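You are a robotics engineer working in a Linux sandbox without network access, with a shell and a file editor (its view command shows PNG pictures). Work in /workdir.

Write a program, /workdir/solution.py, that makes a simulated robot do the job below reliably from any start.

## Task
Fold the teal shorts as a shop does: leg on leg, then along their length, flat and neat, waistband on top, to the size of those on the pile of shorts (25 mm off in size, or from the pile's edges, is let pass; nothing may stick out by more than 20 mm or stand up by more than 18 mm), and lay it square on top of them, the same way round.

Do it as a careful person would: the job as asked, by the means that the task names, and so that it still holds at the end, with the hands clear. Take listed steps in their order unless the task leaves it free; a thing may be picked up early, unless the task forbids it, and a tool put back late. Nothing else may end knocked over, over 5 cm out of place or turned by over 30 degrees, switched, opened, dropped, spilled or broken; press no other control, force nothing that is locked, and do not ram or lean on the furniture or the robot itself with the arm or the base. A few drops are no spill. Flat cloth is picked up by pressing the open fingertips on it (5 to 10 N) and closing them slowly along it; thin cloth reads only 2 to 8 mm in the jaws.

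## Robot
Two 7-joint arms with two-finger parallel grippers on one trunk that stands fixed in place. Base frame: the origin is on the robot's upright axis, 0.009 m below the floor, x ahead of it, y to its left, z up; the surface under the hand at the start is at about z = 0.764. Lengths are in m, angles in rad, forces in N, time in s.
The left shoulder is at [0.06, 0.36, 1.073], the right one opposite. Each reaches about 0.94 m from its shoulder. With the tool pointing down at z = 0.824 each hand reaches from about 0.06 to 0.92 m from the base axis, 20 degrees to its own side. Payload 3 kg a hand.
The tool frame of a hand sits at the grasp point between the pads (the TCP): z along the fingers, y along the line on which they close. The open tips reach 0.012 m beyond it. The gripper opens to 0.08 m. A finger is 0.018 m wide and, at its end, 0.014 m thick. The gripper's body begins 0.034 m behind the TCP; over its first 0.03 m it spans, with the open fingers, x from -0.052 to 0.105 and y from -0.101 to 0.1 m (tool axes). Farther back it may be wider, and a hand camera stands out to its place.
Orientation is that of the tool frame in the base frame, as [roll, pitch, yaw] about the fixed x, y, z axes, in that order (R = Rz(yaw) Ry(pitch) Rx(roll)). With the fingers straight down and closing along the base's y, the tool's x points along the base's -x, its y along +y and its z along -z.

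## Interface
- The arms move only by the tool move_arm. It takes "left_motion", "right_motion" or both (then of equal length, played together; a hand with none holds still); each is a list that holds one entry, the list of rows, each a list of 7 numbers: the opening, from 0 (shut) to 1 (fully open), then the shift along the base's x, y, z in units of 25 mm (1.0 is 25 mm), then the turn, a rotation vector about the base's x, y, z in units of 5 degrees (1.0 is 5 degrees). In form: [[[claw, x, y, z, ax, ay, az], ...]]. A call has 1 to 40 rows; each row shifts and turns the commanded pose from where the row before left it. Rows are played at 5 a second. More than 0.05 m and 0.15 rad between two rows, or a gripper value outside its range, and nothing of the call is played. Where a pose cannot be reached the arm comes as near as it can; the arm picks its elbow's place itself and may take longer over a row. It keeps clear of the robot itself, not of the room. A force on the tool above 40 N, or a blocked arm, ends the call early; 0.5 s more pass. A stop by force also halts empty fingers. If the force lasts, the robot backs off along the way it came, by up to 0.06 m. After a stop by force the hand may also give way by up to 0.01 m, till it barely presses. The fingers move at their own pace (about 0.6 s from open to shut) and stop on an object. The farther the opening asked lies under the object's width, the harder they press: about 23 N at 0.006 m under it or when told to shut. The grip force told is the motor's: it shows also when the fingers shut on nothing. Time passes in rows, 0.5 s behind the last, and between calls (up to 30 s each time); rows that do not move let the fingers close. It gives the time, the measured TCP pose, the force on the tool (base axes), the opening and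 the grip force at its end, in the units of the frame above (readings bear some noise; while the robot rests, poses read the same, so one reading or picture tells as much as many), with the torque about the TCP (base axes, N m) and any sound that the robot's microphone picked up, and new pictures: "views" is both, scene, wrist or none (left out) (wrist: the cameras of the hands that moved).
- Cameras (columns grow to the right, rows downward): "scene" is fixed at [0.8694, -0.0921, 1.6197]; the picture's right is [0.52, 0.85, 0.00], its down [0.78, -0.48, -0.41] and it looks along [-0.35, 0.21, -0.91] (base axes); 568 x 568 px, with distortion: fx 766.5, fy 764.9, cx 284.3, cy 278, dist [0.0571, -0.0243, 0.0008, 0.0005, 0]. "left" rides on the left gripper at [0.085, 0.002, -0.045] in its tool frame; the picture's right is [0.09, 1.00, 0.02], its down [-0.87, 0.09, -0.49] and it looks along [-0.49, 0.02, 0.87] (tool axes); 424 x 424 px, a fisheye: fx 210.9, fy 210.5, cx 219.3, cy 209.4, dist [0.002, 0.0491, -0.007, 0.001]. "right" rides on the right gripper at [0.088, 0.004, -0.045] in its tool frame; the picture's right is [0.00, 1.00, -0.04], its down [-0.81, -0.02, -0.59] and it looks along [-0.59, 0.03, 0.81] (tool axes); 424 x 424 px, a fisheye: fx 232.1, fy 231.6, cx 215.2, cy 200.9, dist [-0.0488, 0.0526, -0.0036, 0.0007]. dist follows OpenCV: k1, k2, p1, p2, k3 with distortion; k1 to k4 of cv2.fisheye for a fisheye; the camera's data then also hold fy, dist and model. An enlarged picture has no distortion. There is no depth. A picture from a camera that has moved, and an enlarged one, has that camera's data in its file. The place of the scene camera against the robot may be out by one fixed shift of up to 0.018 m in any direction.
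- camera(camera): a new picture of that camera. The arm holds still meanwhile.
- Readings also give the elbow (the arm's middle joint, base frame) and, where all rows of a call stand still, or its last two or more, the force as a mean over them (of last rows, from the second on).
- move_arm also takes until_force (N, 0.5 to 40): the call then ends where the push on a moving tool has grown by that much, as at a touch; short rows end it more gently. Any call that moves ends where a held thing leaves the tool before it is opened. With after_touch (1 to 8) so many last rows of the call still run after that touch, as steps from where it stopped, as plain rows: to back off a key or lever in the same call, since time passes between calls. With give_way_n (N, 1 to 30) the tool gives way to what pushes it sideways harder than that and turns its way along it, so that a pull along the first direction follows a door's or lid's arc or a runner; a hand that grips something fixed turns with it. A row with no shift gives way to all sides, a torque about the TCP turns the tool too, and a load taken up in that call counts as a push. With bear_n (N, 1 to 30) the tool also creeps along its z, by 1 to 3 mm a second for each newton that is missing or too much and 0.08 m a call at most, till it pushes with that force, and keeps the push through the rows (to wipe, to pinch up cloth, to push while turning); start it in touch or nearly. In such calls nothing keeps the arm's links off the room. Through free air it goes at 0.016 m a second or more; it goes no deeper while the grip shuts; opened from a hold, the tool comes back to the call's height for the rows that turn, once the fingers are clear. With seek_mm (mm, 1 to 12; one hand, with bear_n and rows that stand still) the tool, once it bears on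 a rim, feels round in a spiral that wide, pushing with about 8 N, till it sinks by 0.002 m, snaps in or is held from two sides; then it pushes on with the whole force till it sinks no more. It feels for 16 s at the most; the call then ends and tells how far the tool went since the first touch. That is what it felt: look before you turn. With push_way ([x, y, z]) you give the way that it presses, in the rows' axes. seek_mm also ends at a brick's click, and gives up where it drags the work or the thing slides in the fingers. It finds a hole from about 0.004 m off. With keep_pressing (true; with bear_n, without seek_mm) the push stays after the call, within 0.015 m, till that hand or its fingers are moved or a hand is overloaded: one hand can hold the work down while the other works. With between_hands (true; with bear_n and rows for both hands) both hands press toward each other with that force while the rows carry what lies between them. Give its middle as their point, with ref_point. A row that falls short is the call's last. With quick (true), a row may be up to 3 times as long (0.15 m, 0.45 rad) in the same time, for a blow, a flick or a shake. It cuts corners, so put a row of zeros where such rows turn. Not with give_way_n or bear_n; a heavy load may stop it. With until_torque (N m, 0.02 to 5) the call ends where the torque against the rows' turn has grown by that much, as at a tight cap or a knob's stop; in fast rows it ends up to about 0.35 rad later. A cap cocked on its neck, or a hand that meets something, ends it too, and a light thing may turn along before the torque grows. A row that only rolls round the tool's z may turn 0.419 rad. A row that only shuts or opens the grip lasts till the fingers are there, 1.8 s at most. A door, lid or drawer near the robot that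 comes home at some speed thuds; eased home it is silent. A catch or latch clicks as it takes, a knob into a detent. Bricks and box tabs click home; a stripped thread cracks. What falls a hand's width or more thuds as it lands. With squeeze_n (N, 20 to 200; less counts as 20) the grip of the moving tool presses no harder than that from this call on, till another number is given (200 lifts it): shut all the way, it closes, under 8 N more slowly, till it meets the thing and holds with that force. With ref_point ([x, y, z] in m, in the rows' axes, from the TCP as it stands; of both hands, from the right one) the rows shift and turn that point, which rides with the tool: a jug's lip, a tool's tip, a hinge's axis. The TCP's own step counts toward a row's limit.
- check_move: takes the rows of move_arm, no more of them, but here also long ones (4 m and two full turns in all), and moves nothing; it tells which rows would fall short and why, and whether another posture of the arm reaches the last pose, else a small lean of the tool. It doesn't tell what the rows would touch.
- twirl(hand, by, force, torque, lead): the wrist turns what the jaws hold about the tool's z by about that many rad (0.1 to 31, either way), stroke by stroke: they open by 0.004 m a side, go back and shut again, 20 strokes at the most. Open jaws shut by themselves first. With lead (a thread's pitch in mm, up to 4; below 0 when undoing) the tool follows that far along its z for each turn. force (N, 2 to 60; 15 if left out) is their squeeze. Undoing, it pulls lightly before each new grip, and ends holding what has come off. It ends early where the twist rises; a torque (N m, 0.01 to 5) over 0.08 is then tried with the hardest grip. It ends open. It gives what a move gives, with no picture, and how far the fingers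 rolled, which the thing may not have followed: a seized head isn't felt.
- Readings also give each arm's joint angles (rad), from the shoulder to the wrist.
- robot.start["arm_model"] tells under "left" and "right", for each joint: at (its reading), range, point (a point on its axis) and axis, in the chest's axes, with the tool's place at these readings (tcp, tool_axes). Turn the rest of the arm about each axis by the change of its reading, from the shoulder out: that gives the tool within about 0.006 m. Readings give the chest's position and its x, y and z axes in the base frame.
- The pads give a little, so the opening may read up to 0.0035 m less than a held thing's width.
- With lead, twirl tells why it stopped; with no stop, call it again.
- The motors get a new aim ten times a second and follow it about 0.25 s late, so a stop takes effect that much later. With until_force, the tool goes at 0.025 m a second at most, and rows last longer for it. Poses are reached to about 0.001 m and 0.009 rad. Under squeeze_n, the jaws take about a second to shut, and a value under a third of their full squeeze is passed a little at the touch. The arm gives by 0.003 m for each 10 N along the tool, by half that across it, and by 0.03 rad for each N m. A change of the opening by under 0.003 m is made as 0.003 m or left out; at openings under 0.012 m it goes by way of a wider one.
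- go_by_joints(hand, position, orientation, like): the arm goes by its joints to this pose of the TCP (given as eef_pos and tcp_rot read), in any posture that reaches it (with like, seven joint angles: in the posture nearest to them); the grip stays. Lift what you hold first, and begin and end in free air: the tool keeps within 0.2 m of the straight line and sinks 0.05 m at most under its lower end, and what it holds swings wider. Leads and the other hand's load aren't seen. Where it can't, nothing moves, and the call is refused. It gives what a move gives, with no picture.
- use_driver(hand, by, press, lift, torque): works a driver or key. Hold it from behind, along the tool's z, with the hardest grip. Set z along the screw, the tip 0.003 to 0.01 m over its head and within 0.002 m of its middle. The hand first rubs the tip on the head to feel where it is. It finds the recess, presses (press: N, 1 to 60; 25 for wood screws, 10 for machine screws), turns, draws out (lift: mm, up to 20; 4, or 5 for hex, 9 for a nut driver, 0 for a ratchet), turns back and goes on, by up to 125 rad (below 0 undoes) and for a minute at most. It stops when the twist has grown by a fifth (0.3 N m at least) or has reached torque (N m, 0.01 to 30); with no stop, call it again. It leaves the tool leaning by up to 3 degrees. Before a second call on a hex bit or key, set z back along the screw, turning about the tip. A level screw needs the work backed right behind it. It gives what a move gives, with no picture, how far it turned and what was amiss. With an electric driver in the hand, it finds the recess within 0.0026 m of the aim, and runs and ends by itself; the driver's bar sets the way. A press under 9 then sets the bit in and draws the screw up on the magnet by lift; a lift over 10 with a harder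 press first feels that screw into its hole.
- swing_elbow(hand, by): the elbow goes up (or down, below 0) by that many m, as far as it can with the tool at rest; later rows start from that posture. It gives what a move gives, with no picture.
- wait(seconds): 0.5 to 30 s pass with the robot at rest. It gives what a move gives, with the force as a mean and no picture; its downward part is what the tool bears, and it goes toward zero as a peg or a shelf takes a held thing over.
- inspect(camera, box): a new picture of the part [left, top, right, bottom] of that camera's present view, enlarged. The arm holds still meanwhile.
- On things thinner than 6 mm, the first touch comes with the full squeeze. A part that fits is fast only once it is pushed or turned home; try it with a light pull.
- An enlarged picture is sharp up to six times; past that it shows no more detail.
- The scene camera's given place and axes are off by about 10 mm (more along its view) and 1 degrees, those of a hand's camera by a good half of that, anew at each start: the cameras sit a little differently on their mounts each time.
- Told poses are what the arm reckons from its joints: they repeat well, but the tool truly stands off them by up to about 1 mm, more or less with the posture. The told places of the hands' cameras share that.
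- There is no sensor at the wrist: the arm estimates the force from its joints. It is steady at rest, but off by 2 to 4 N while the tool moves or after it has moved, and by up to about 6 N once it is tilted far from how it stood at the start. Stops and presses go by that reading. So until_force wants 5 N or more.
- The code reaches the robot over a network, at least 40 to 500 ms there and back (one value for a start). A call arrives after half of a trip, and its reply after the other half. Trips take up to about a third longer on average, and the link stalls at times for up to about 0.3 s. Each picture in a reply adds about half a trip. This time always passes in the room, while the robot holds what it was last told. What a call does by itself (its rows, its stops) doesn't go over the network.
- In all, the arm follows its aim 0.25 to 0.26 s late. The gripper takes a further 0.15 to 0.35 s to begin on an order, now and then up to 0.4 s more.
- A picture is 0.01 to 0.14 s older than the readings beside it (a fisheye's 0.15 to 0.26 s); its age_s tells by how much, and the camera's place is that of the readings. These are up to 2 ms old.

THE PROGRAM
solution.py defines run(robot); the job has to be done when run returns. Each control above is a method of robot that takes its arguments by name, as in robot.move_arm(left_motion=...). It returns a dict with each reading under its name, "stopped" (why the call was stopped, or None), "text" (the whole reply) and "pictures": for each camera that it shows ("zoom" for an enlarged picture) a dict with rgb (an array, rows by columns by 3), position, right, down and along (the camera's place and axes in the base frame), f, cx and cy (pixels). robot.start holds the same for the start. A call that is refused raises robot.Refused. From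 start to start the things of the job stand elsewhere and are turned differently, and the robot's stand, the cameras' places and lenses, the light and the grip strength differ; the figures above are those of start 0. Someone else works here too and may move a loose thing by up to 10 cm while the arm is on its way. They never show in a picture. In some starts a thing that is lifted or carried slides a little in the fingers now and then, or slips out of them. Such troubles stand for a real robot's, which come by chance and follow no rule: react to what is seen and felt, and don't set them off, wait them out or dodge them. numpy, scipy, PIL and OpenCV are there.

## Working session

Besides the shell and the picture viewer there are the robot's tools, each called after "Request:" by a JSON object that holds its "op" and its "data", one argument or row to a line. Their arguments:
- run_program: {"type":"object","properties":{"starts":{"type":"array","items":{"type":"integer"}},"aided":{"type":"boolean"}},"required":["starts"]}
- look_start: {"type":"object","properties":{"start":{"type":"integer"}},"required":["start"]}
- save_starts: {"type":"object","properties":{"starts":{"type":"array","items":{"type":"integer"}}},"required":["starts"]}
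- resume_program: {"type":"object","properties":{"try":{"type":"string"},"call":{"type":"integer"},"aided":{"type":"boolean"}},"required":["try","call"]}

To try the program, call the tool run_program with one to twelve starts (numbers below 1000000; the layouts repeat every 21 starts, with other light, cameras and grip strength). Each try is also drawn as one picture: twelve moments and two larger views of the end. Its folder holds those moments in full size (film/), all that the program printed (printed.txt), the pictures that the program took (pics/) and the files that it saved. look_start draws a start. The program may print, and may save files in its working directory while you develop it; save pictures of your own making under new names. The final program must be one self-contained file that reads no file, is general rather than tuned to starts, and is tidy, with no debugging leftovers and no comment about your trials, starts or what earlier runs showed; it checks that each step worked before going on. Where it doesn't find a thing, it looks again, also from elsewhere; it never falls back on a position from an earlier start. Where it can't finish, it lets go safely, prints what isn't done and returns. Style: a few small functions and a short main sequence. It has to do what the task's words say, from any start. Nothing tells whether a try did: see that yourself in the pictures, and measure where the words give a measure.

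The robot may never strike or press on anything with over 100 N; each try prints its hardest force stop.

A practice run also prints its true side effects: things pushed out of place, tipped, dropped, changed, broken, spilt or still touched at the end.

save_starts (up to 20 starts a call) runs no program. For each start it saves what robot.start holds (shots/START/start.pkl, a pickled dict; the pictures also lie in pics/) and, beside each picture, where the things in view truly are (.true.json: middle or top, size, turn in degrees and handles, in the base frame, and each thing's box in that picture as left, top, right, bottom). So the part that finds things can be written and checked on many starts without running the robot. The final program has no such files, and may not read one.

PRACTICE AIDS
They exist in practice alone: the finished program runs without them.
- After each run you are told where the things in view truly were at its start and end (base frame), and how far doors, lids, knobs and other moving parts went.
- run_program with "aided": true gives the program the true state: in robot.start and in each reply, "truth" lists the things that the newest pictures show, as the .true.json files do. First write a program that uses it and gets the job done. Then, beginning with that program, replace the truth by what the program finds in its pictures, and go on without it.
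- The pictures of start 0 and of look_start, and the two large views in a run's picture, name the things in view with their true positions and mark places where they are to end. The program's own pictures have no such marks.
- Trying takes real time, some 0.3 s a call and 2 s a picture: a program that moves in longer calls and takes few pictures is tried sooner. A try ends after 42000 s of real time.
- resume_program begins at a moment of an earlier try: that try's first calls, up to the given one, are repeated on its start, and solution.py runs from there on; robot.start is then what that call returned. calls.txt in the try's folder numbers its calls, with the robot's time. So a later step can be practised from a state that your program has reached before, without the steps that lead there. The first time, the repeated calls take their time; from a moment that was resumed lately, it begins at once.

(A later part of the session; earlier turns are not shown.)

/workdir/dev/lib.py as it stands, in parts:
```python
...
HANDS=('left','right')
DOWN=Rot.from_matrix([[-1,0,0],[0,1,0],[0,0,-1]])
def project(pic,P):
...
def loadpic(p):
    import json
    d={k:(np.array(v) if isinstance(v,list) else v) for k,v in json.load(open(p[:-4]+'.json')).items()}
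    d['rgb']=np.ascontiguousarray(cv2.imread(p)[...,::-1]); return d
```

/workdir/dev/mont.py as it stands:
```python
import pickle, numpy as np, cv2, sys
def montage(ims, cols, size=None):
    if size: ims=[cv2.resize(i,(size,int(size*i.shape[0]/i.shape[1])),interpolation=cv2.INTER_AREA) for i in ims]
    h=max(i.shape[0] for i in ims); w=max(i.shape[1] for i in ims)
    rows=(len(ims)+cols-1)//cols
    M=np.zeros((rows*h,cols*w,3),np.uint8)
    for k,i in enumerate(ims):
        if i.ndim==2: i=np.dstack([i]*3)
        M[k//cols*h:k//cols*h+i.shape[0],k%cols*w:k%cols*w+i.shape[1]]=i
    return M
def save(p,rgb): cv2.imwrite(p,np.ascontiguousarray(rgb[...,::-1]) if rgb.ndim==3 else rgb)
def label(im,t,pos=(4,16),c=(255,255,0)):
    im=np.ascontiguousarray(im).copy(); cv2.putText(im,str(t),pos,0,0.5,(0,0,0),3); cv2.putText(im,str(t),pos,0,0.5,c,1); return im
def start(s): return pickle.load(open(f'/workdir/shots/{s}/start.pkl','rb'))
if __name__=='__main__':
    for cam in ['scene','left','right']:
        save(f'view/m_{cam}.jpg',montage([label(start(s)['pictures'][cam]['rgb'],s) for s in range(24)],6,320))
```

View /workdir/view/a.jpg

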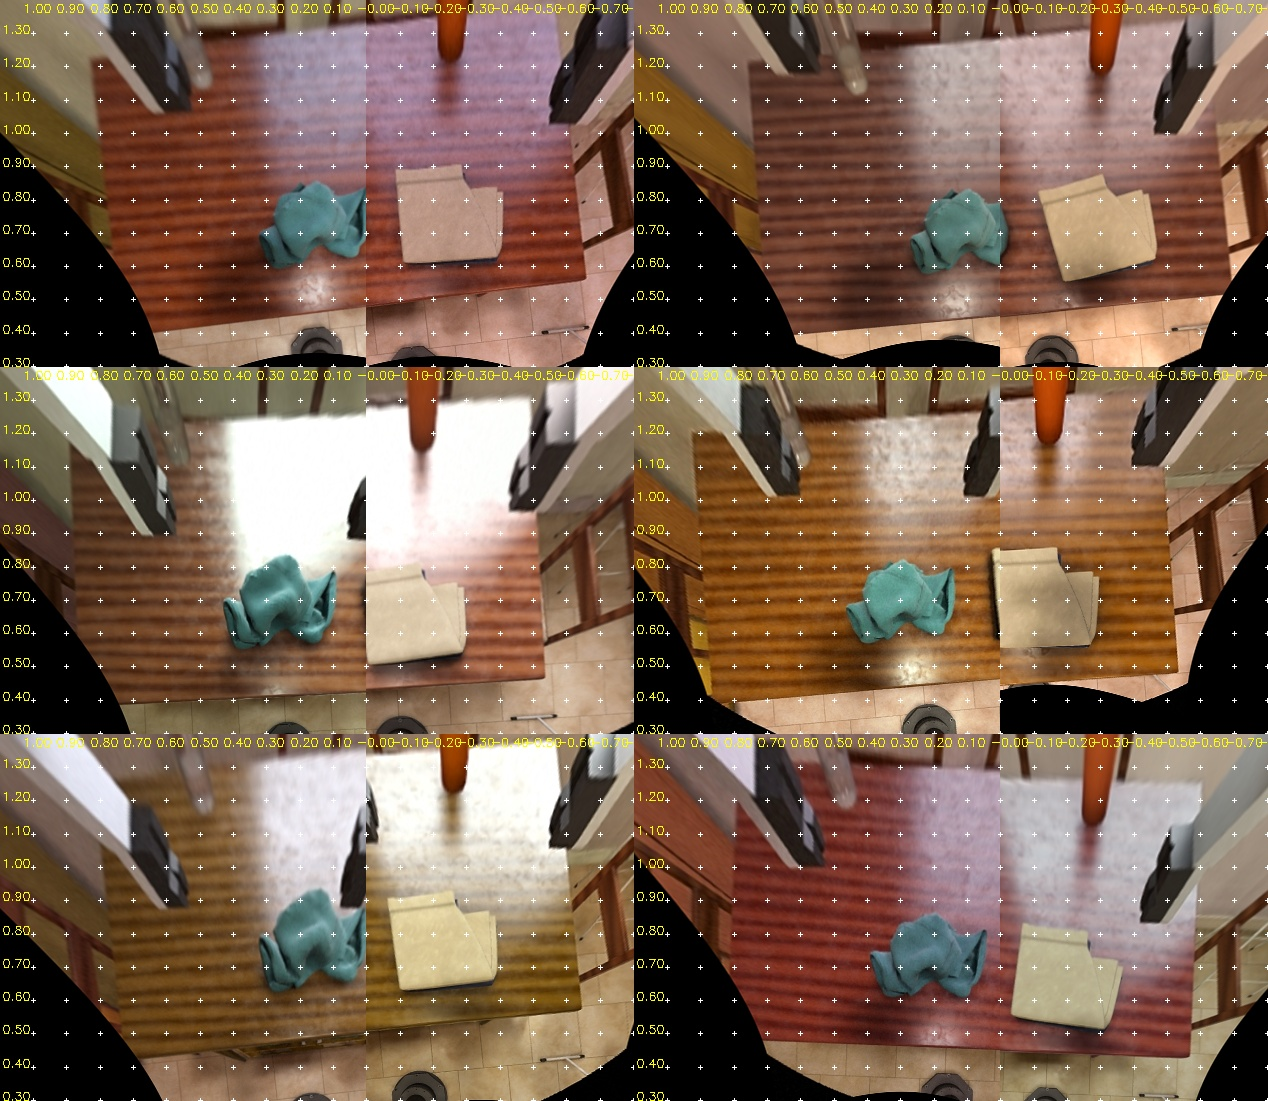

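```bash
cd /workdir; cat >> dev/lib.py <<'E'
def unit(v): v=np.asarray(v,float); return v/(np.linalg.norm(v)+1e-12)
def tool(point,jaw):
    z=unit(point); y=unit(np.asarray(jaw,float)-z*(z@jaw)); return Rot.from_matrix(np.stack([np.cross(y,z),y,z],1))
def yawed(deg,pitch=0):
    "pitch>0: fingers lean forward"
    return Rot.from_euler('z',deg,degrees=True)*Rot.from_euler('y',-pitch,degrees=True)*DOWN
class Bot:
    def __init__(s,robot):
        s.robot=robot; s.r=robot.start; s.t0=time.time()
        if 'left_eef_pos' not in s.r: s.r=robot.wait(seconds=0.5)
        s.claw={h:(0.0 if s.r[h+'_gripper_force']>5 else min(1,s.r[h+'_width']/0.08)) for h in HANDS}
    def pos(s,h): return np.array(s.r[h+'_eef_pos'])
    def rot(s,h): return Rot.from_euler('xyz',s.r[h+'_tcp_rot'])
    def log(s,t=''):
        r=s.r; print(f"[{time.time()-s.t0:.0f}|{r['t']}] {t}",' '.join(f"{h[0]}:{np.round(r[h+'_eef_pos'],4).tolist()} F{r[h+'_contact_force']} w{r[h+'_width']} g{r[h+'_gripper_force']}" for h in HANDS),r['stopped'] or '',[l for l in r['text'].split('\n') if not l.startswith(('left','right','t:','chest'))] or '',flush=True)
    def rows(s,ways,step,turn):
        hands=[h for h in HANDS if any(h in w for w in ways)]
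        cur={h:(s.pos(h),s.rot(h),s.claw[h]) for h in hands}; rows={h:[] for h in hands}
        for w in ways:
            d={}
            for h in hands:
                g=tuple(w.get(h,()))+(None,)*3
                g=tuple(c if a is None else a for a,c in zip(g,cur[h]))
                d[h]=(np.asarray(g[0],float)-cur[h][0],(g[1]*cur[h][1].inv()).as_rotvec(),cur[h][2],g[2]); cur[h]=(np.asarray(g[0],float),g[1],g[2])
            n=w.get('n') or max(1,*[int(np.ceil(max(np.linalg.norm(a)/w.get('step',step),np.linalg.norm(b)/turn))) for a,b,_,_ in d.values()])
            for h,(a,b,c0,c1) in d.items():
                rows[h]+=[[float(c0+(c1-c0)*(i+1)/n),*map(float,a/n/0.025),*map(float,np.degrees(b)/n/5)] for i in range(n)]
        return rows
    def go(s,*ways,step=0.04,turn=0.14,tag='',**kw):
        rows=s.rows(ways,step,turn); n=len(next(iter(rows.values())))
        for i in range(0,n,40):
            s.r=s.robot.move_arm(**{h+'_motion':[[[min(1,max(0,q[0]))]+q[1:] for q in v[i:i+40]]] for h,v in rows.items()},**kw)
            for h,v in rows.items(): s.claw[h]=v[i:i+40][-1][0]
            s.log(tag)
            if s.r['stopped']: break
        return s.r
    def check(s,*ways):
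        rows=s.rows(ways,0.1,0.4)
        print(s.robot.check_move(**{h+'_motion':[v] for h,v in rows.items()})['text'])
    def joints(s,h,p,R,like=None):
        kw={} if like is None else {'like':list(map(float,like))}
        s.r=s.robot.go_by_joints(hand=h,position=list(map(float,p)),orientation=list(map(float,R.as_euler('xyz'))),**kw); s.log('joints')
    def cam(s,c):
        r=s.robot.camera(camera=c); s.truth={t['name'].split()[-2]:t for t in r.get('truth',[])}
        if 'teal' in s.truth: print('   truth',{k:v for k,v in s.truth['teal'].items() if k not in('name','box','corners')})
        return r['pictures'][c]
E
cat > dev/show.py <<'E'
import sys,glob,os; sys.path.insert(0,'/workdir/dev')
from mont import *
run=sys.argv[1]
run=sorted(glob.glob('/workdir/runs/*'),key=os.path.getmtime)[-1] if run=='last' else glob.glob(f'/workdir/runs/{int(run):03d}_*')[0]
cols=int(sys.argv[2]) if len(sys.argv)>2 else 4; size=int(sys.argv[3]) if len(sys.argv)>3 else 400
fs=[f for f in sorted(glob.glob(run+'/pics/*.png')) if '000_' not in f]
if len(sys.argv)>4: fs=eval('fs['+sys.argv[4]+']')
save('/workdir/view/a.jpg',montage([label(cv2.imread(f)[...,::-1],os.path.basename(f)[:-4]) for f in fs],cols,size)); print(run,len(fs))
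E
cat > solution.py <<'E'
import sys; sys.path.insert(0,'/workdir/dev')
from lib import *
def run(robot):
    b=Bot(robot)
    p=np.array([0.72,0.10,0.81])
    b.go({'left':(p+[0,0,0.1],DOWN,0.7),'right':([0.55,-0.2,1.0],yawed(60,20))},views='both')
    b.go({'left':(p+[0,0,0.03],)})
    b.go({'left':([p[0],p[1],0.77],)},step=0.005,until_force=6,views='both')
    b.cam('right')
    b.go({'left':(None,None,0),'n':10},views='both')
    b.go({'left':([0.65,0.2,1.4],),'right':([0.5,-0.2,1.1],yawed(70,60))},views='both')
    b.r=robot.wait(seconds=2); b.log()
    b.cam('right'); b.cam('right'); b.cam('right')
E
```

```text
(no output)
```

Request:
{"op": "run_program", "data": {
  "starts": [0],
  "aided": true
}}

```text
start 0: the program ran to its end; ended at 20 s after 10 calls; force stops 0; side effects: teal shorts is still touched; picture: runs/005_start0/film.png
truly, at the start (base frame, m): teal shorts middle [0.714, 0.171, 0.796], its own corners (two of the hem, then the upper outer ends) [[0.661, 0.204, 0.765], [0.694, 0.098, 0.765], [0.673, 0.078, 0.789], [0.618, 0.202, 0.768]], the middle of its top edge [0.716, 0.085, 0.809], 19% lying open; folded beige shorts middle [0.74, -0.243, 0.787]; folded blue shorts middle [0.736, -0.25, 0.771]
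truly, at the end (base frame, m): teal shorts middle [0.657, 0.196, 1.127], its own corners (two of the hem, then the upper outer ends) [[0.596, 0.219, 0.863], [0.711, 0.113, 0.958], [0.621, 0.164, 1.346], [0.583, 0.112, 1.226]], the middle of its top edge [0.648, 0.192, 1.351], 13% lying open; folded beige shorts middle [0.74, -0.243, 0.787]; folded blue shorts middle [0.736, -0.25, 0.771]
[3|2.2]  l:[0.7198, 0.0992, 0.9104] F[-0.8, 0.7, 0.0] w0.0559 g0.0 r:[0.55, -0.2002, 1.0006] F[0.7, 0.4, 1.7] w0.0799 g0.0  
[5|3.6]  l:[0.7204, 0.1002, 0.8409] F[0.6, -1.7, 1.4] w0.0559 g0.1 r:[0.5497, -0.2002, 1.0003] F[0.0, 0.3, 1.3] w0.0799 g0.1  
[28|6.4]  l:[0.7209, 0.1005, 0.8015] F[0.1, -0.3, 3.6] w0.0559 g0.0 r:[0.5499, -0.2002, 1.0002] F[-0.9, -0.6, 0.5] w0.0799 g0.0 stopped in row 10 (left hand): the force on the tool changed by as much as was asked; the commanded pose now lies on the row's line, as far along as the tool got ["stopped in row 10 (left hand): the force on the tool changed by as much as was asked; the commanded pose now lies on the row's line, as far along as the tool got"]
   truth {'centre': [0.714, 0.168, 0.79], 'top_z': 0.861, 'own_corners': [[0.661, 0.204, 0.765], [0.694, 0.098, 0.765], [0.672, 0.077, 0.789], [0.615, 0.204, 0.766]], 'lies_open': 0.2, 'neck': [0.715, 0.083, 0.802]}
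[67|11.2]  l:[0.7201, 0.1008, 0.8019] F[-0.7, -1.4, 1.6] w0.0055 g16.2 r:[0.55, -0.2002, 1.0002] F[-0.7, -0.9, 0.1] w0.0799 g0.1  
[93|15.5]  l:[0.6543, 0.1932, 1.3532] F[1.4, -1.1, -2.0] w0.005 g15.7 r:[0.5041, -0.1999, 1.0933] F[1.1, -1.6, 1.6] w0.0799 g0.1  
[108|18.5]  l:[0.6544, 0.1931, 1.3532] F[1.4, -1.0, -2.0] w0.005 g15.6 r:[0.5039, -0.1999, 1.0933] F[0.9, -1.4, 1.7] w0.0799 g0.0  
   truth {'centre': [0.658, 0.195, 1.128], 'top_z': 1.366, 'own_corners': [[0.595, 0.212, 0.863], [0.718, 0.119, 0.958], [0.622, 0.164, 1.346], [0.591, 0.107, 1.226]], 'lies_open': 0.13, 'neck': [0.648, 0.192, 1.351]}
   truth {'centre': [0.659, 0.194, 1.127], 'top_z': 1.366, 'own_corners': [[0.598, 0.211, 0.862], [0.72, 0.116, 0.958], [0.621, 0.164, 1.346], [0.59, 0.107, 1.226]], 'lies_open': 0.12, 'neck': [0.648, 0.192, 1.351]}
   truth {'centre': [0.657, 0.195, 1.127], 'top_z': 1.366, 'own_corners': [[0.595, 0.217, 0.863], [0.713, 0.113, 0.958], [0.621, 0.164, 1.346], [0.582, 0.111, 1.226]], 'lies_open': 0.12, 'neck': [0.648, 0.192, 1.351]}
```

```bash
cd /workdir; python3 dev/show.py last 5 380
```

```text
/workdir/runs/005_start0 14
```

View /workdir/view/a.jpg

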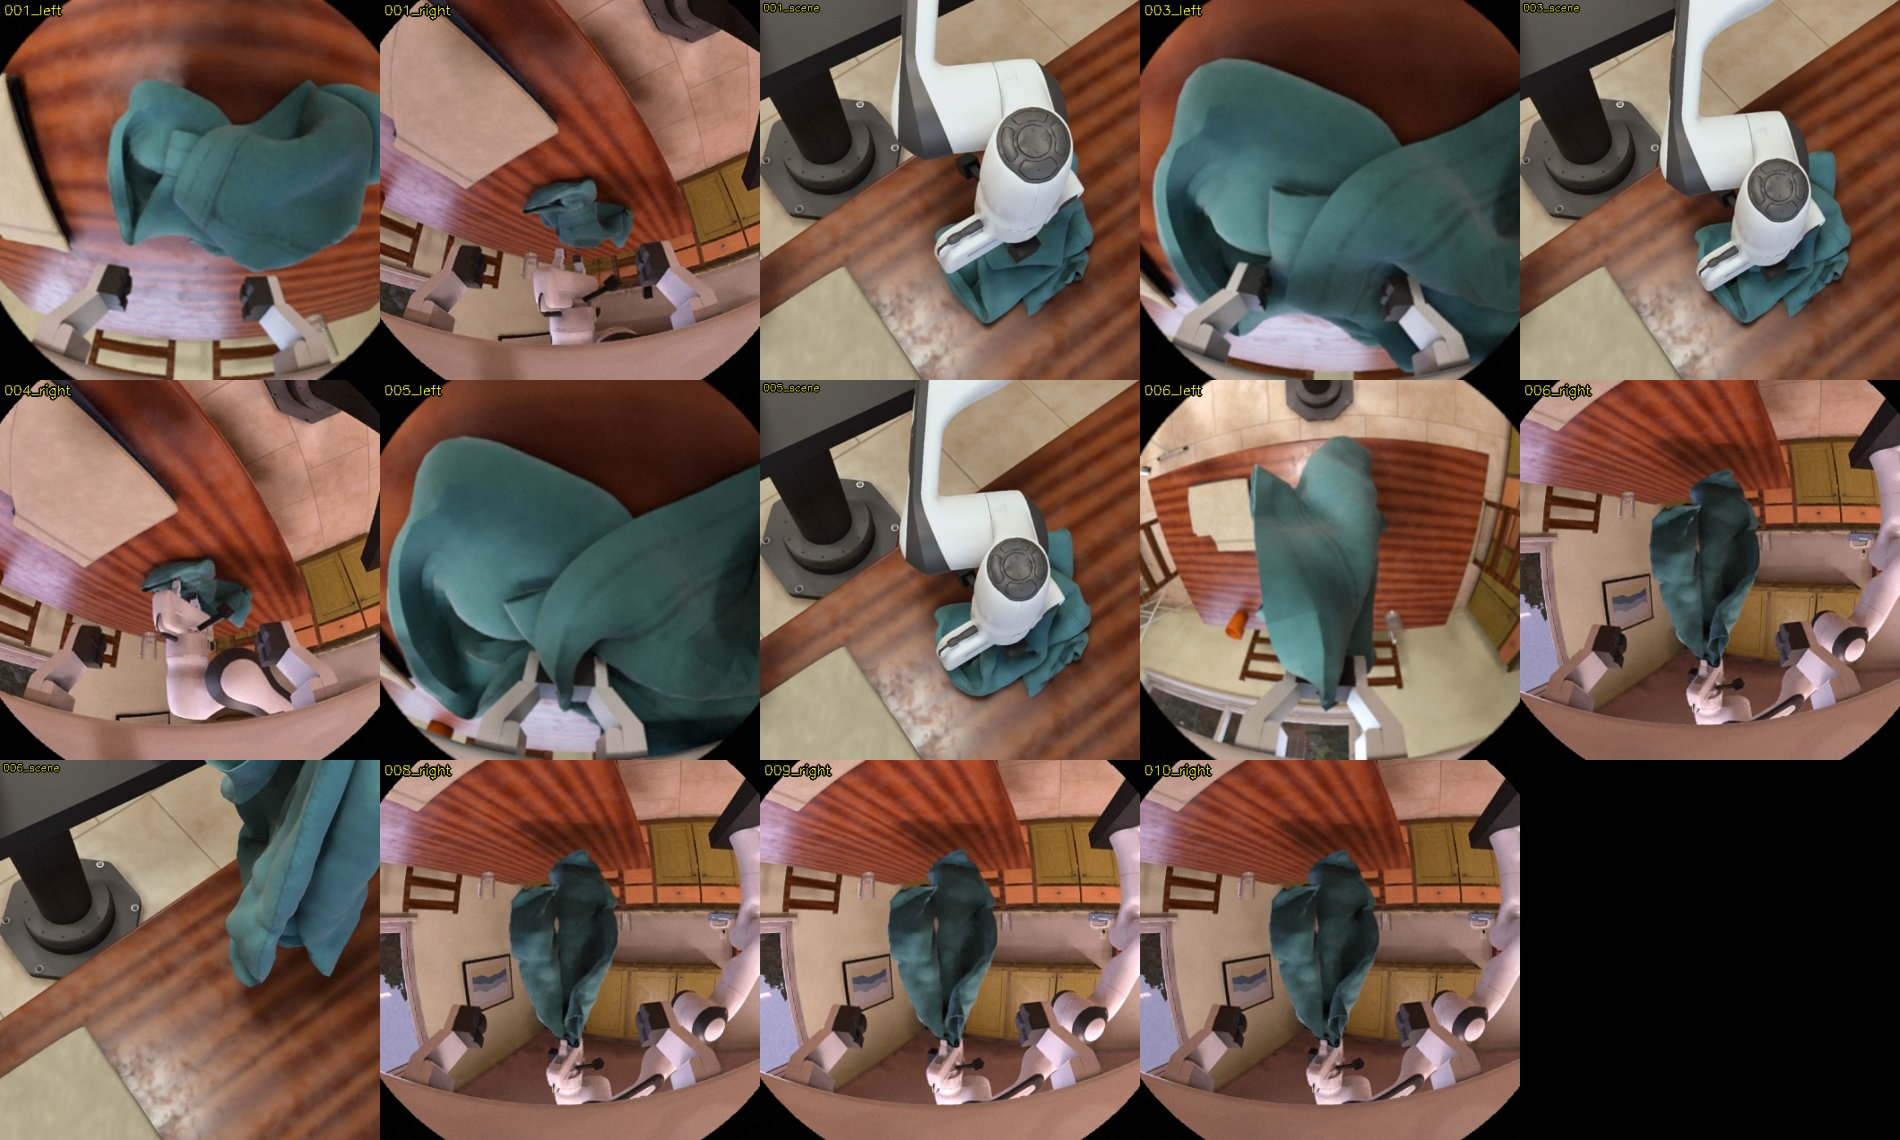

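Request:
{"op": "run_program", "data": {
  "starts": [1,22,43],
  "aided": true
}}

```text
start 1: the program ran to its end; ended at 18 s after 11 calls; force stops 0; side effects: teal shorts is still touched; picture: runs/006_start1/film.png
truly, at the start (base frame, m): teal shorts middle [0.695, 0.125, 0.778], its own corners (two of the hem, then the upper outer ends) [[0.644, 0.16, 0.747], [0.673, 0.052, 0.747], [0.651, 0.033, 0.772], [0.601, 0.159, 0.751]], the middle of its top edge [0.694, 0.039, 0.791], 19% lying open; folded beige shorts middle [0.712, -0.297, 0.769]; folded blue shorts middle [0.708, -0.304, 0.754]
truly, at the end (base frame, m): teal shorts middle [0.558, 0.251, 1.112], its own corners (two of the hem, then the upper outer ends) [[0.524, 0.257, 0.812], [0.593, 0.312, 1.009], [0.561, 0.24, 1.434], [0.662, 0.283, 1.087]], the middle of its top edge [0.622, 0.259, 1.269], 13% lying open
Mon Jan  4 07:03:47 2027
   truth {'centre': [0.695, 0.125, 0.778], 'top_z': 0.841, 'own_corners': [[0.644, 0.16, 0.747], [0.673, 0.052, 0.747], [0.651, 0.033, 0.772], [0.601, 0.159, 0.751]], 'lies_open': 0.19, 'neck': [0.694, 0.039, 0.791]}
[6|3.7]  l:[0.6636, 0.0389, 0.8081] F[-1.7, -1.2, 1.1] w0.036 g0.0 r:[0.4994, -0.1999, 1.1997] F[1.4, 2.0, 0.8] w0.0799 g0.0  
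[28|5.8]  l:[0.6634, 0.0394, 0.7806] F[-0.3, 0.9, 1.4] w0.036 g0.0 r:[0.4995, -0.1999, 1.1996] F[0.5, 1.4, 0.2] w0.0799 g0.1 stopped in row 8 (left hand): the force on the tool changed by as much as was asked; the commanded pose now lies on the row's line, as far along as the tool got ["stopped in row 8 (left hand): the force on the tool changed by as much as was asked; the commanded pose now lies on the row's line, as far along as the tool got"]
[52|8.4]  l:[0.6633, 0.0398, 0.7809] F[-2.3, 0.1, 1.8] w0.0058 g27.6 r:[0.4996, -0.2, 1.1996] F[0.6, 1.2, 0.2] w0.0799 g0.0  
[82|12.4]  l:[0.5499, 0.2501, 1.4189] F[0.7, -0.5, -2.9] w0.0058 g27.3 r:[0.4999, -0.2003, 1.1996] F[1.2, 1.1, 0.8] w0.0799 g0.1  
   truth {'centre': [0.558, 0.275, 1.094], 'top_z': 1.412, 'own_corners': [[0.589, 0.289, 0.799], [0.496, 0.208, 0.996], [0.54, 0.244, 1.4], [0.47, 0.272, 1.052]], 'lies_open': 0.14, 'neck': [0.506, 0.255, 1.234]}
[99|14.9]  l:[0.5501, 0.2493, 1.4508] F[0.6, 0.0, -1.9] w0.0024 g15.2 r:[0.4996, -0.2002, 1.1997] F[0.4, 1.8, 0.7] w0.0799 g0.1  
   truth {'centre': [0.547, 0.267, 1.115], 'top_z': 1.443, 'own_corners': [[0.54, 0.316, 0.818], [0.603, 0.238, 1.01], [0.549, 0.237, 1.431], [0.58, 0.168, 1.077]], 'lies_open': 0.14, 'neck': [0.568, 0.197, 1.262]}
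[119|17.9]  l:[0.5499, 0.2506, 1.4492] F[-0.2, 0.0, -1.8] w0.0024 g14.3 r:[0.4997, -0.1997, 1.1999] F[-0.8, 3.0, 2.1] w0.0799 g0.0  
   truth {'centre': [0.555, 0.249, 1.111], 'top_z': 1.442, 'own_corners': [[0.509, 0.25, 0.812], [0.601, 0.313, 1.01], [0.561, 0.239, 1.434], [0.667, 0.279, 1.088]], 'lies_open': 0.13, 'neck': [0.622, 0.258, 1.268]}
   truth {'centre': [0.56, 0.249, 1.111], 'top_z': 1.442, 'own_corners': [[0.527, 0.248, 0.812], [0.595, 0.309, 1.008], [0.561, 0.24, 1.434], [0.665, 0.288, 1.089]], 'lies_open': 0.13, 'neck': [0.623, 0.263, 1.269]}
Mon Jan  4 07:05:51 2027

start 22: the program ran to its end; ended at 25 s after 11 calls; force stops 0; side effects: teal shorts is still touched; picture: runs/006_start22/film.png
truly, at the start (base frame, m): teal shorts middle [0.695, 0.124, 0.778], its own corners (two of the hem, then the upper outer ends) [[0.644, 0.16, 0.747], [0.673, 0.052, 0.747], [0.651, 0.033, 0.772], [0.601, 0.159, 0.751]], the middle of its top edge [0.694, 0.039, 0.791], 19% lying open; folded beige shorts middle [0.712, -0.297, 0.769]; folded blue shorts middle [0.708, -0.304, 0.754]
truly, at the end (base frame, m): teal shorts middle [0.545, 0.257, 1.207], its own corners (two of the hem, then the upper outer ends) [[0.594, 0.213, 1.076], [0.57, 0.278, 0.916], [0.503, 0.322, 1.127], [0.587, 0.276, 1.339]], the middle of its top edge [0.535, 0.345, 1.316], 10% lying open
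Mon Jan  4 07:03:46 2027
   truth {'centre': [0.695, 0.124, 0.778], 'top_z': 0.841, 'own_corners': [[0.644, 0.16, 0.747], [0.673, 0.052, 0.747], [0.651, 0.033, 0.772], [0.601, 0.159, 0.751]], 'lies_open': 0.19, 'neck': [0.694, 0.039, 0.791]}
[8|4.1]  l:[0.6088, 0.1524, 0.7872] F[-0.2, 0.1, 0.2] w0.032 g0.1 r:[0.4998, -0.2003, 1.2] F[-1.9, -1.9, 0.5] w0.0801 g0.1  
[24|5.9]  l:[0.609, 0.1524, 0.7743] F[0.6, -0.7, 2.9] w0.032 g0.1 r:[0.5, -0.2002, 1.1998] F[-2.0, -0.2, 0.8] w0.0801 g0.0 stopped in row 5 (left hand): the force on the tool changed by as much as was asked; the commanded pose now lies on the row's line, as far along as the tool got ["stopped in row 5 (left hand): the force on the tool changed by as much as was asked; the commanded pose now lies on the row's line, as far along as the tool got"]
[92|13.6]  l:[0.6092, 0.153, 0.7754] F[0.0, -0.6, 4.0] w0.0081 g7.6 r:[0.5, -0.2003, 1.1998] F[-2.1, -0.9, 1.0] w0.0801 g0.0  
[128|17.6]  l:[0.5493, 0.2506, 1.419] F[0.0, 0.9, -2.4] w0.0034 g35.9 r:[0.5001, -0.2002, 1.1998] F[-1.3, 0.0, 0.4] w0.0801 g0.1  
   truth {'centre': [0.575, 0.256, 1.184], 'top_z': 1.421, 'own_corners': [[0.517, 0.262, 1.046], [0.558, 0.241, 0.894], [0.637, 0.211, 1.108], [0.56, 0.227, 1.309]], 'lies_open': 0.1, 'neck': [0.597, 0.175, 1.294]}
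[149|20.4]  l:[0.5509, 0.249, 1.4502] F[0.8, 0.1, -2.8] w0.0034 g36.4 r:[0.5002, -0.2002, 1.1998] F[-1.3, -0.5, 0.4] w0.0801 g0.1  
   truth {'centre': [0.556, 0.26, 1.211], 'top_z': 1.45, 'own_corners': [[0.568, 0.196, 1.078], [0.591, 0.262, 0.92], [0.562, 0.337, 1.131], [0.599, 0.247, 1.343]], 'lies_open': 0.09, 'neck': [0.608, 0.328, 1.32]}
[170|23.6]  l:[0.55, 0.2494, 1.45] F[0.6, 0.6, -2.0] w0.0031 g36.2 r:[0.4999, -0.1999, 1.1998] F[-3.2, -2.2, 0.8] w0.0801 g0.1  
   truth {'centre': [0.547, 0.255, 1.207], 'top_z': 1.448, 'own_corners': [[0.594, 0.209, 1.076], [0.582, 0.27, 0.916], [0.51, 0.321, 1.126], [0.588, 0.274, 1.339]], 'lies_open': 0.1, 'neck': [0.54, 0.344, 1.316]}
   truth {'centre': [0.545, 0.259, 1.207], 'top_z': 1.448, 'own_corners': [[0.599, 0.216, 1.076], [0.568, 0.286, 0.916], [0.498, 0.321, 1.127], [0.588, 0.278, 1.34]], 'lies_open': 0.1, 'neck': [0.531, 0.345, 1.316]}
Mon Jan  4 07:06:42 2027

start 43: the program ran to its end; ended at 21 s after 11 calls; force stops 0; side effects: teal shorts is still touched; picture: runs/006_start43/film.png
truly, at the start (base frame, m): teal shorts middle [0.695, 0.125, 0.778], its own corners (two of the hem, then the upper outer ends) [[0.644, 0.16, 0.747], [0.673, 0.052, 0.747], [0.651, 0.033, 0.772], [0.601, 0.159, 0.751]], the middle of its top edge [0.694, 0.039, 0.791], 19% lying open; folded beige shorts middle [0.712, -0.297, 0.769]; folded blue shorts middle [0.708, -0.304, 0.754]
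truly, at the end (base frame, m): teal shorts middle [0.557, 0.241, 1.216], its own corners (two of the hem, then the upper outer ends) [[0.57, 0.209, 0.996], [0.592, 0.296, 0.976], [0.556, 0.339, 1.237], [0.631, 0.205, 1.267]], the middle of its top edge [0.625, 0.282, 1.408], 12% lying open
Mon Jan  4 07:03:47 2027
   truth {'centre': [0.695, 0.125, 0.778], 'top_z': 0.841, 'own_corners': [[0.644, 0.16, 0.747], [0.673, 0.052, 0.747], [0.651, 0.033, 0.772], [0.601, 0.159, 0.751]], 'lies_open': 0.19, 'neck': [0.694, 0.039, 0.791]}
[5|3.5]  l:[0.7156, 0.1247, 0.8435] F[-0.2, -0.1, 0.6] w0.048 g0.1 r:[0.4993, -0.2009, 1.2003] F[-1.0, -0.2, -1.6] w0.0801 g0.0  
[38|6.6]  l:[0.7157, 0.1242, 0.7931] F[0.8, -1.4, 1.9] w0.048 g0.1 r:[0.4996, -0.2007, 1.1998] F[-0.6, -0.8, -1.8] w0.0801 g0.1 stopped in row 12 (left hand): the force on the tool changed by as much as was asked; the commanded pose now lies on the row's line, as far along as the tool got ["stopped in row 12 (left hand): the force on the tool changed by as much as was asked; the commanded pose now lies on the row's line, as far along as the tool got"]
[67|9.2]  l:[0.7154, 0.1247, 0.793] F[0.6, 0.3, 2.8] w0.0101 g19.6 r:[0.4995, -0.2008, 1.1999] F[-0.7, -0.9, -1.8] w0.0801 g0.1  
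[100|12.9]  l:[0.5504, 0.2498, 1.4192] F[1.0, -0.7, -3.4] w0.0099 g20.0 r:[0.4999, -0.2007, 1.1995] F[-0.4, -1.4, -2.0] w0.0801 g0.1  
   truth {'centre': [0.534, 0.265, 1.207], 'top_z': 1.423, 'own_corners': [[0.459, 0.28, 0.99], [0.535, 0.215, 0.966], [0.589, 0.217, 1.201], [0.512, 0.214, 1.241]], 'lies_open': 0.12, 'neck': [0.544, 0.171, 1.379]}
[119|15.5]  l:[0.5502, 0.2505, 1.4504] F[0.0, -1.5, -3.6] w0.0077 g15.2 r:[0.4996, -0.2008, 1.1996] F[-1.2, -1.4, -2.2] w0.0801 g0.0  
   truth {'centre': [0.553, 0.238, 1.221], 'top_z': 1.449, 'own_corners': [[0.542, 0.205, 1.0], [0.633, 0.229, 0.983], [0.632, 0.288, 1.236], [0.56, 0.159, 1.269]], 'lies_open': 0.12, 'neck': [0.616, 0.2, 1.408]}
[156|20.8]  l:[0.5503, 0.2487, 1.4499] F[0.6, -0.4, -3.6] w0.0026 g4.8 r:[0.4997, -0.2009, 1.1996] F[0.1, -0.6, -1.6] w0.0801 g0.0  
   truth {'centre': [0.554, 0.244, 1.216], 'top_z': 1.446, 'own_corners': [[0.566, 0.217, 0.995], [0.584, 0.307, 0.977], [0.548, 0.342, 1.239], [0.631, 0.21, 1.266]], 'lies_open': 0.12, 'neck': [0.625, 0.283, 1.407]}
   truth {'centre': [0.556, 0.242, 1.216], 'top_z': 1.446, 'own_corners': [[0.57, 0.212, 0.996], [0.59, 0.3, 0.976], [0.552, 0.341, 1.238], [0.631, 0.206, 1.267]], 'lies_open': 0.12, 'neck': [0.626, 0.281, 1.407]}
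Mon Jan  4 07:06:27 2027
```

```bash
cd /workdir; cat /tmp/load.txt; cat >> dev/lib.py <<'E'
def upright(pic,target,span=0.8,n=400,w=None):
    w=w or n
    d=np.asarray(target)-pic['position']; a=unit(d); r=unit(np.cross(a,[0,0,1])); dn=np.cross(a,r)
    U,V=np.meshgrid((np.arange(w)-w/2)*span/n,(np.arange(n)-n/2)*span/n)
    uv=project(pic,target+U[...,None]*r+V[...,None]*dn).astype(np.float32)
    return cv2.remap(np.ascontiguousarray(pic['rgb']),uv[...,0],uv[...,1],cv2.INTER_CUBIC)
E
python3 - <<'E'
import sys; sys.path.insert(0,'dev')
from mont import *; from lib import *; import glob
ims=[]
for s in [1,22,43]:
    for f in sorted(glob.glob(f'runs/006_start{s}/pics/*.png'))[3:]:
        p=loadpic(f); ims.append(label(upright(p,np.array([.55,.25,1.15]),0.8,400,320) if 'right' in f else cv2.resize(p['rgb'],(320,320)),f[-13:]))
save('view/a.jpg',montage(ims,6))
E
```

```text
0.18 0.08 0.01 2/127 1214
0.14 0.07 0.01 2/139 1240
0.11 0.07 0.01 2/139 1242
0.08 0.07 0.01 1/140 1245
0.06 0.06 0.01 1/140 1247
0.05 0.06 0.01 1/140 1249
0.04 0.05 0.01 1/140 1251
0.03 0.05 0.00 2/140 1253
```

View /workdir/view/a.jpg

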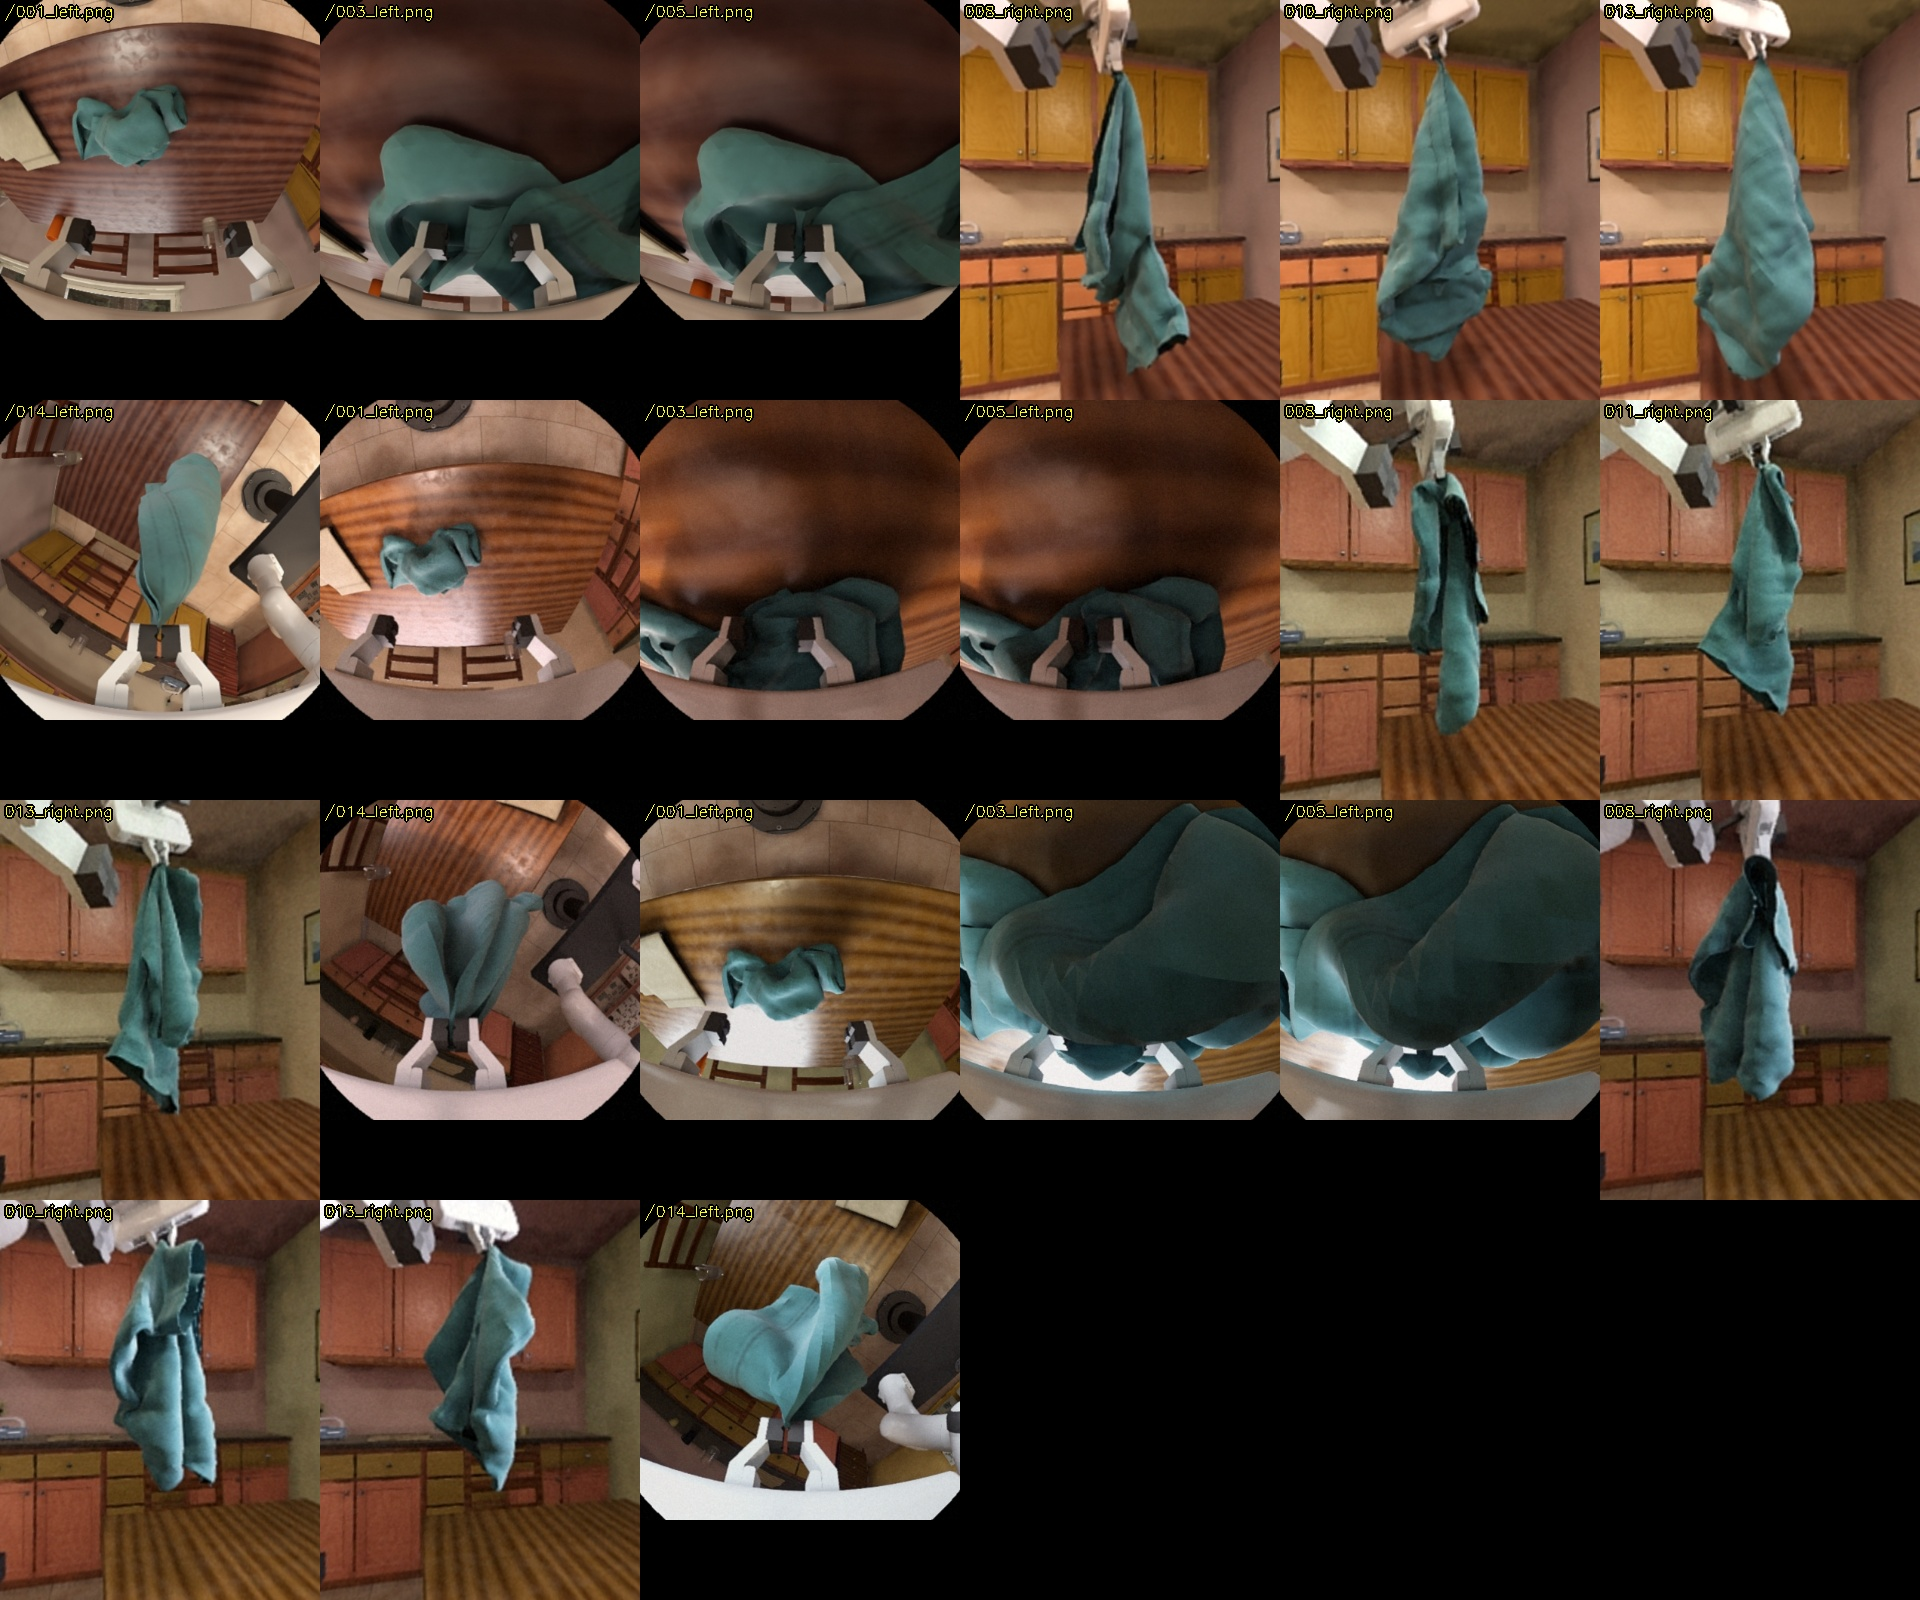

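```bash
cd /workdir; cat runs/006_start1/calls.txt; python3 - <<'E'
import re
s=open('dev/lib.py').read()
s=s.replace(""",r['stopped'] or '',[l for l in r['text'].split('\\n') if not l.startswith(('left','right','t:','chest'))] or '',flush=True)""",""",(r['stopped'] or '')[:110],[l for l in r['text'].split('\\n') if not l.startswith(('left','right','t:','chest','stopped'))] or '',flush=True)""")
s=s.replace("""        return r['pictures'][c]
""","""        return r['pictures'][c]
    def zoom(s,c,pic,P,r):
        d=np.asarray(P)+r*np.array([[1,0,0],[-1,0,0],[0,1,0],[0,-1,0],[0,0,1],[0,0,-1]]); uv=project(pic,d)
        n=pic['rgb'].shape[0]
        box=np.clip(np.r_[uv.min(0),uv.max(0)],0,n).round().astype(int).tolist()
        return s.robot.inspect(camera=c,box=box)['pictures']['zoom']
""")
open('dev/lib.py','w').write(s)
E
cat > solution.py <<'E'
import sys; sys.path.insert(0,'/workdir/dev')
from lib import *
def run(robot):
    b=Bot(robot); b.claw['left']=0
    for a in [-60,0]:
        b.go({'left':([0.55,0.25,1.45],yawed(0,15)*Rot.from_euler('z',a,degrees=True)),'right':([0.52,-0.08,1.1],yawed(80,60))})
        p=b.cam('right')
        for z in [1.3,1.1,0.9]: b.zoom('right',p,[.55,.25,z],0.12)
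E
```

```text
1 0.1 s camera
2 3.7 s move_arm
3 5.8 s move_arm
4 8.4 s move_arm
5 12.4 s move_arm
6 12.5 s camera
7 14.9 s move_arm
8 15.1 s camera
9 17.9 s move_arm
10 18.0 s camera
11 18.3 s camera
```

Request:
{"op": "resume_program", "data": {
  "try": "006_start1",
  "call": 11,
  "aided": true
}}

```text
start 1: the program ran to its end; ended at 25 s after 10 calls; force stops 0; side effects: teal shorts is still touched; picture: runs/007_start1/film.png
truly, at the start (base frame, m): teal shorts middle [0.695, 0.125, 0.778], its own corners (two of the hem, then the upper outer ends) [[0.644, 0.16, 0.747], [0.673, 0.052, 0.747], [0.651, 0.033, 0.772], [0.601, 0.159, 0.751]], the middle of its top edge [0.694, 0.039, 0.791], 19% lying open; folded beige shorts middle [0.712, -0.297, 0.769]; folded blue shorts middle [0.708, -0.304, 0.754]
truly, at the end (base frame, m): teal shorts middle [0.559, 0.251, 1.111], its own corners (two of the hem, then the upper outer ends) [[0.6, 0.267, 0.813], [0.556, 0.182, 1.008], [0.54, 0.248, 1.43], [0.481, 0.172, 1.083]], the middle of its top edge [0.508, 0.207, 1.265], 13% lying open; folded beige shorts middle [0.712, -0.297, 0.769]
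[10|20.7]  l:[0.5501, 0.2506, 1.4497] F[-2.3, -0.1, -1.4] w0.0024 g14.9 r:[0.52, -0.0797, 1.0994] F[0.4, 2.9, 1.1] w0.0799 g0.0  
   truth {'centre': [0.561, 0.255, 1.112], 'top_z': 1.442, 'own_corners': [[0.58, 0.291, 0.815], [0.61, 0.208, 1.01], [0.549, 0.238, 1.431], [0.569, 0.148, 1.082]], 'lies_open': 0.13, 'neck': [0.559, 0.188, 1.264]}
[24|24.0]  l:[0.5501, 0.2488, 1.4501] F[-0.4, -0.4, -2.9] w0.0024 g15.4 r:[0.5198, -0.0803, 1.1007] F[1.8, 2.2, 1.3] w0.0799 g0.0  
   truth {'centre': [0.557, 0.25, 1.111], 'top_z': 1.442, 'own_corners': [[0.594, 0.252, 0.813], [0.535, 0.186, 1.008], [0.54, 0.248, 1.43], [0.464, 0.194, 1.083]], 'lies_open': 0.13, 'neck': [0.498, 0.22, 1.265]}
```

```bash
cd /workdir; python3 dev/show.py last 4 400
```

```text
/workdir/runs/007_start1 9
```

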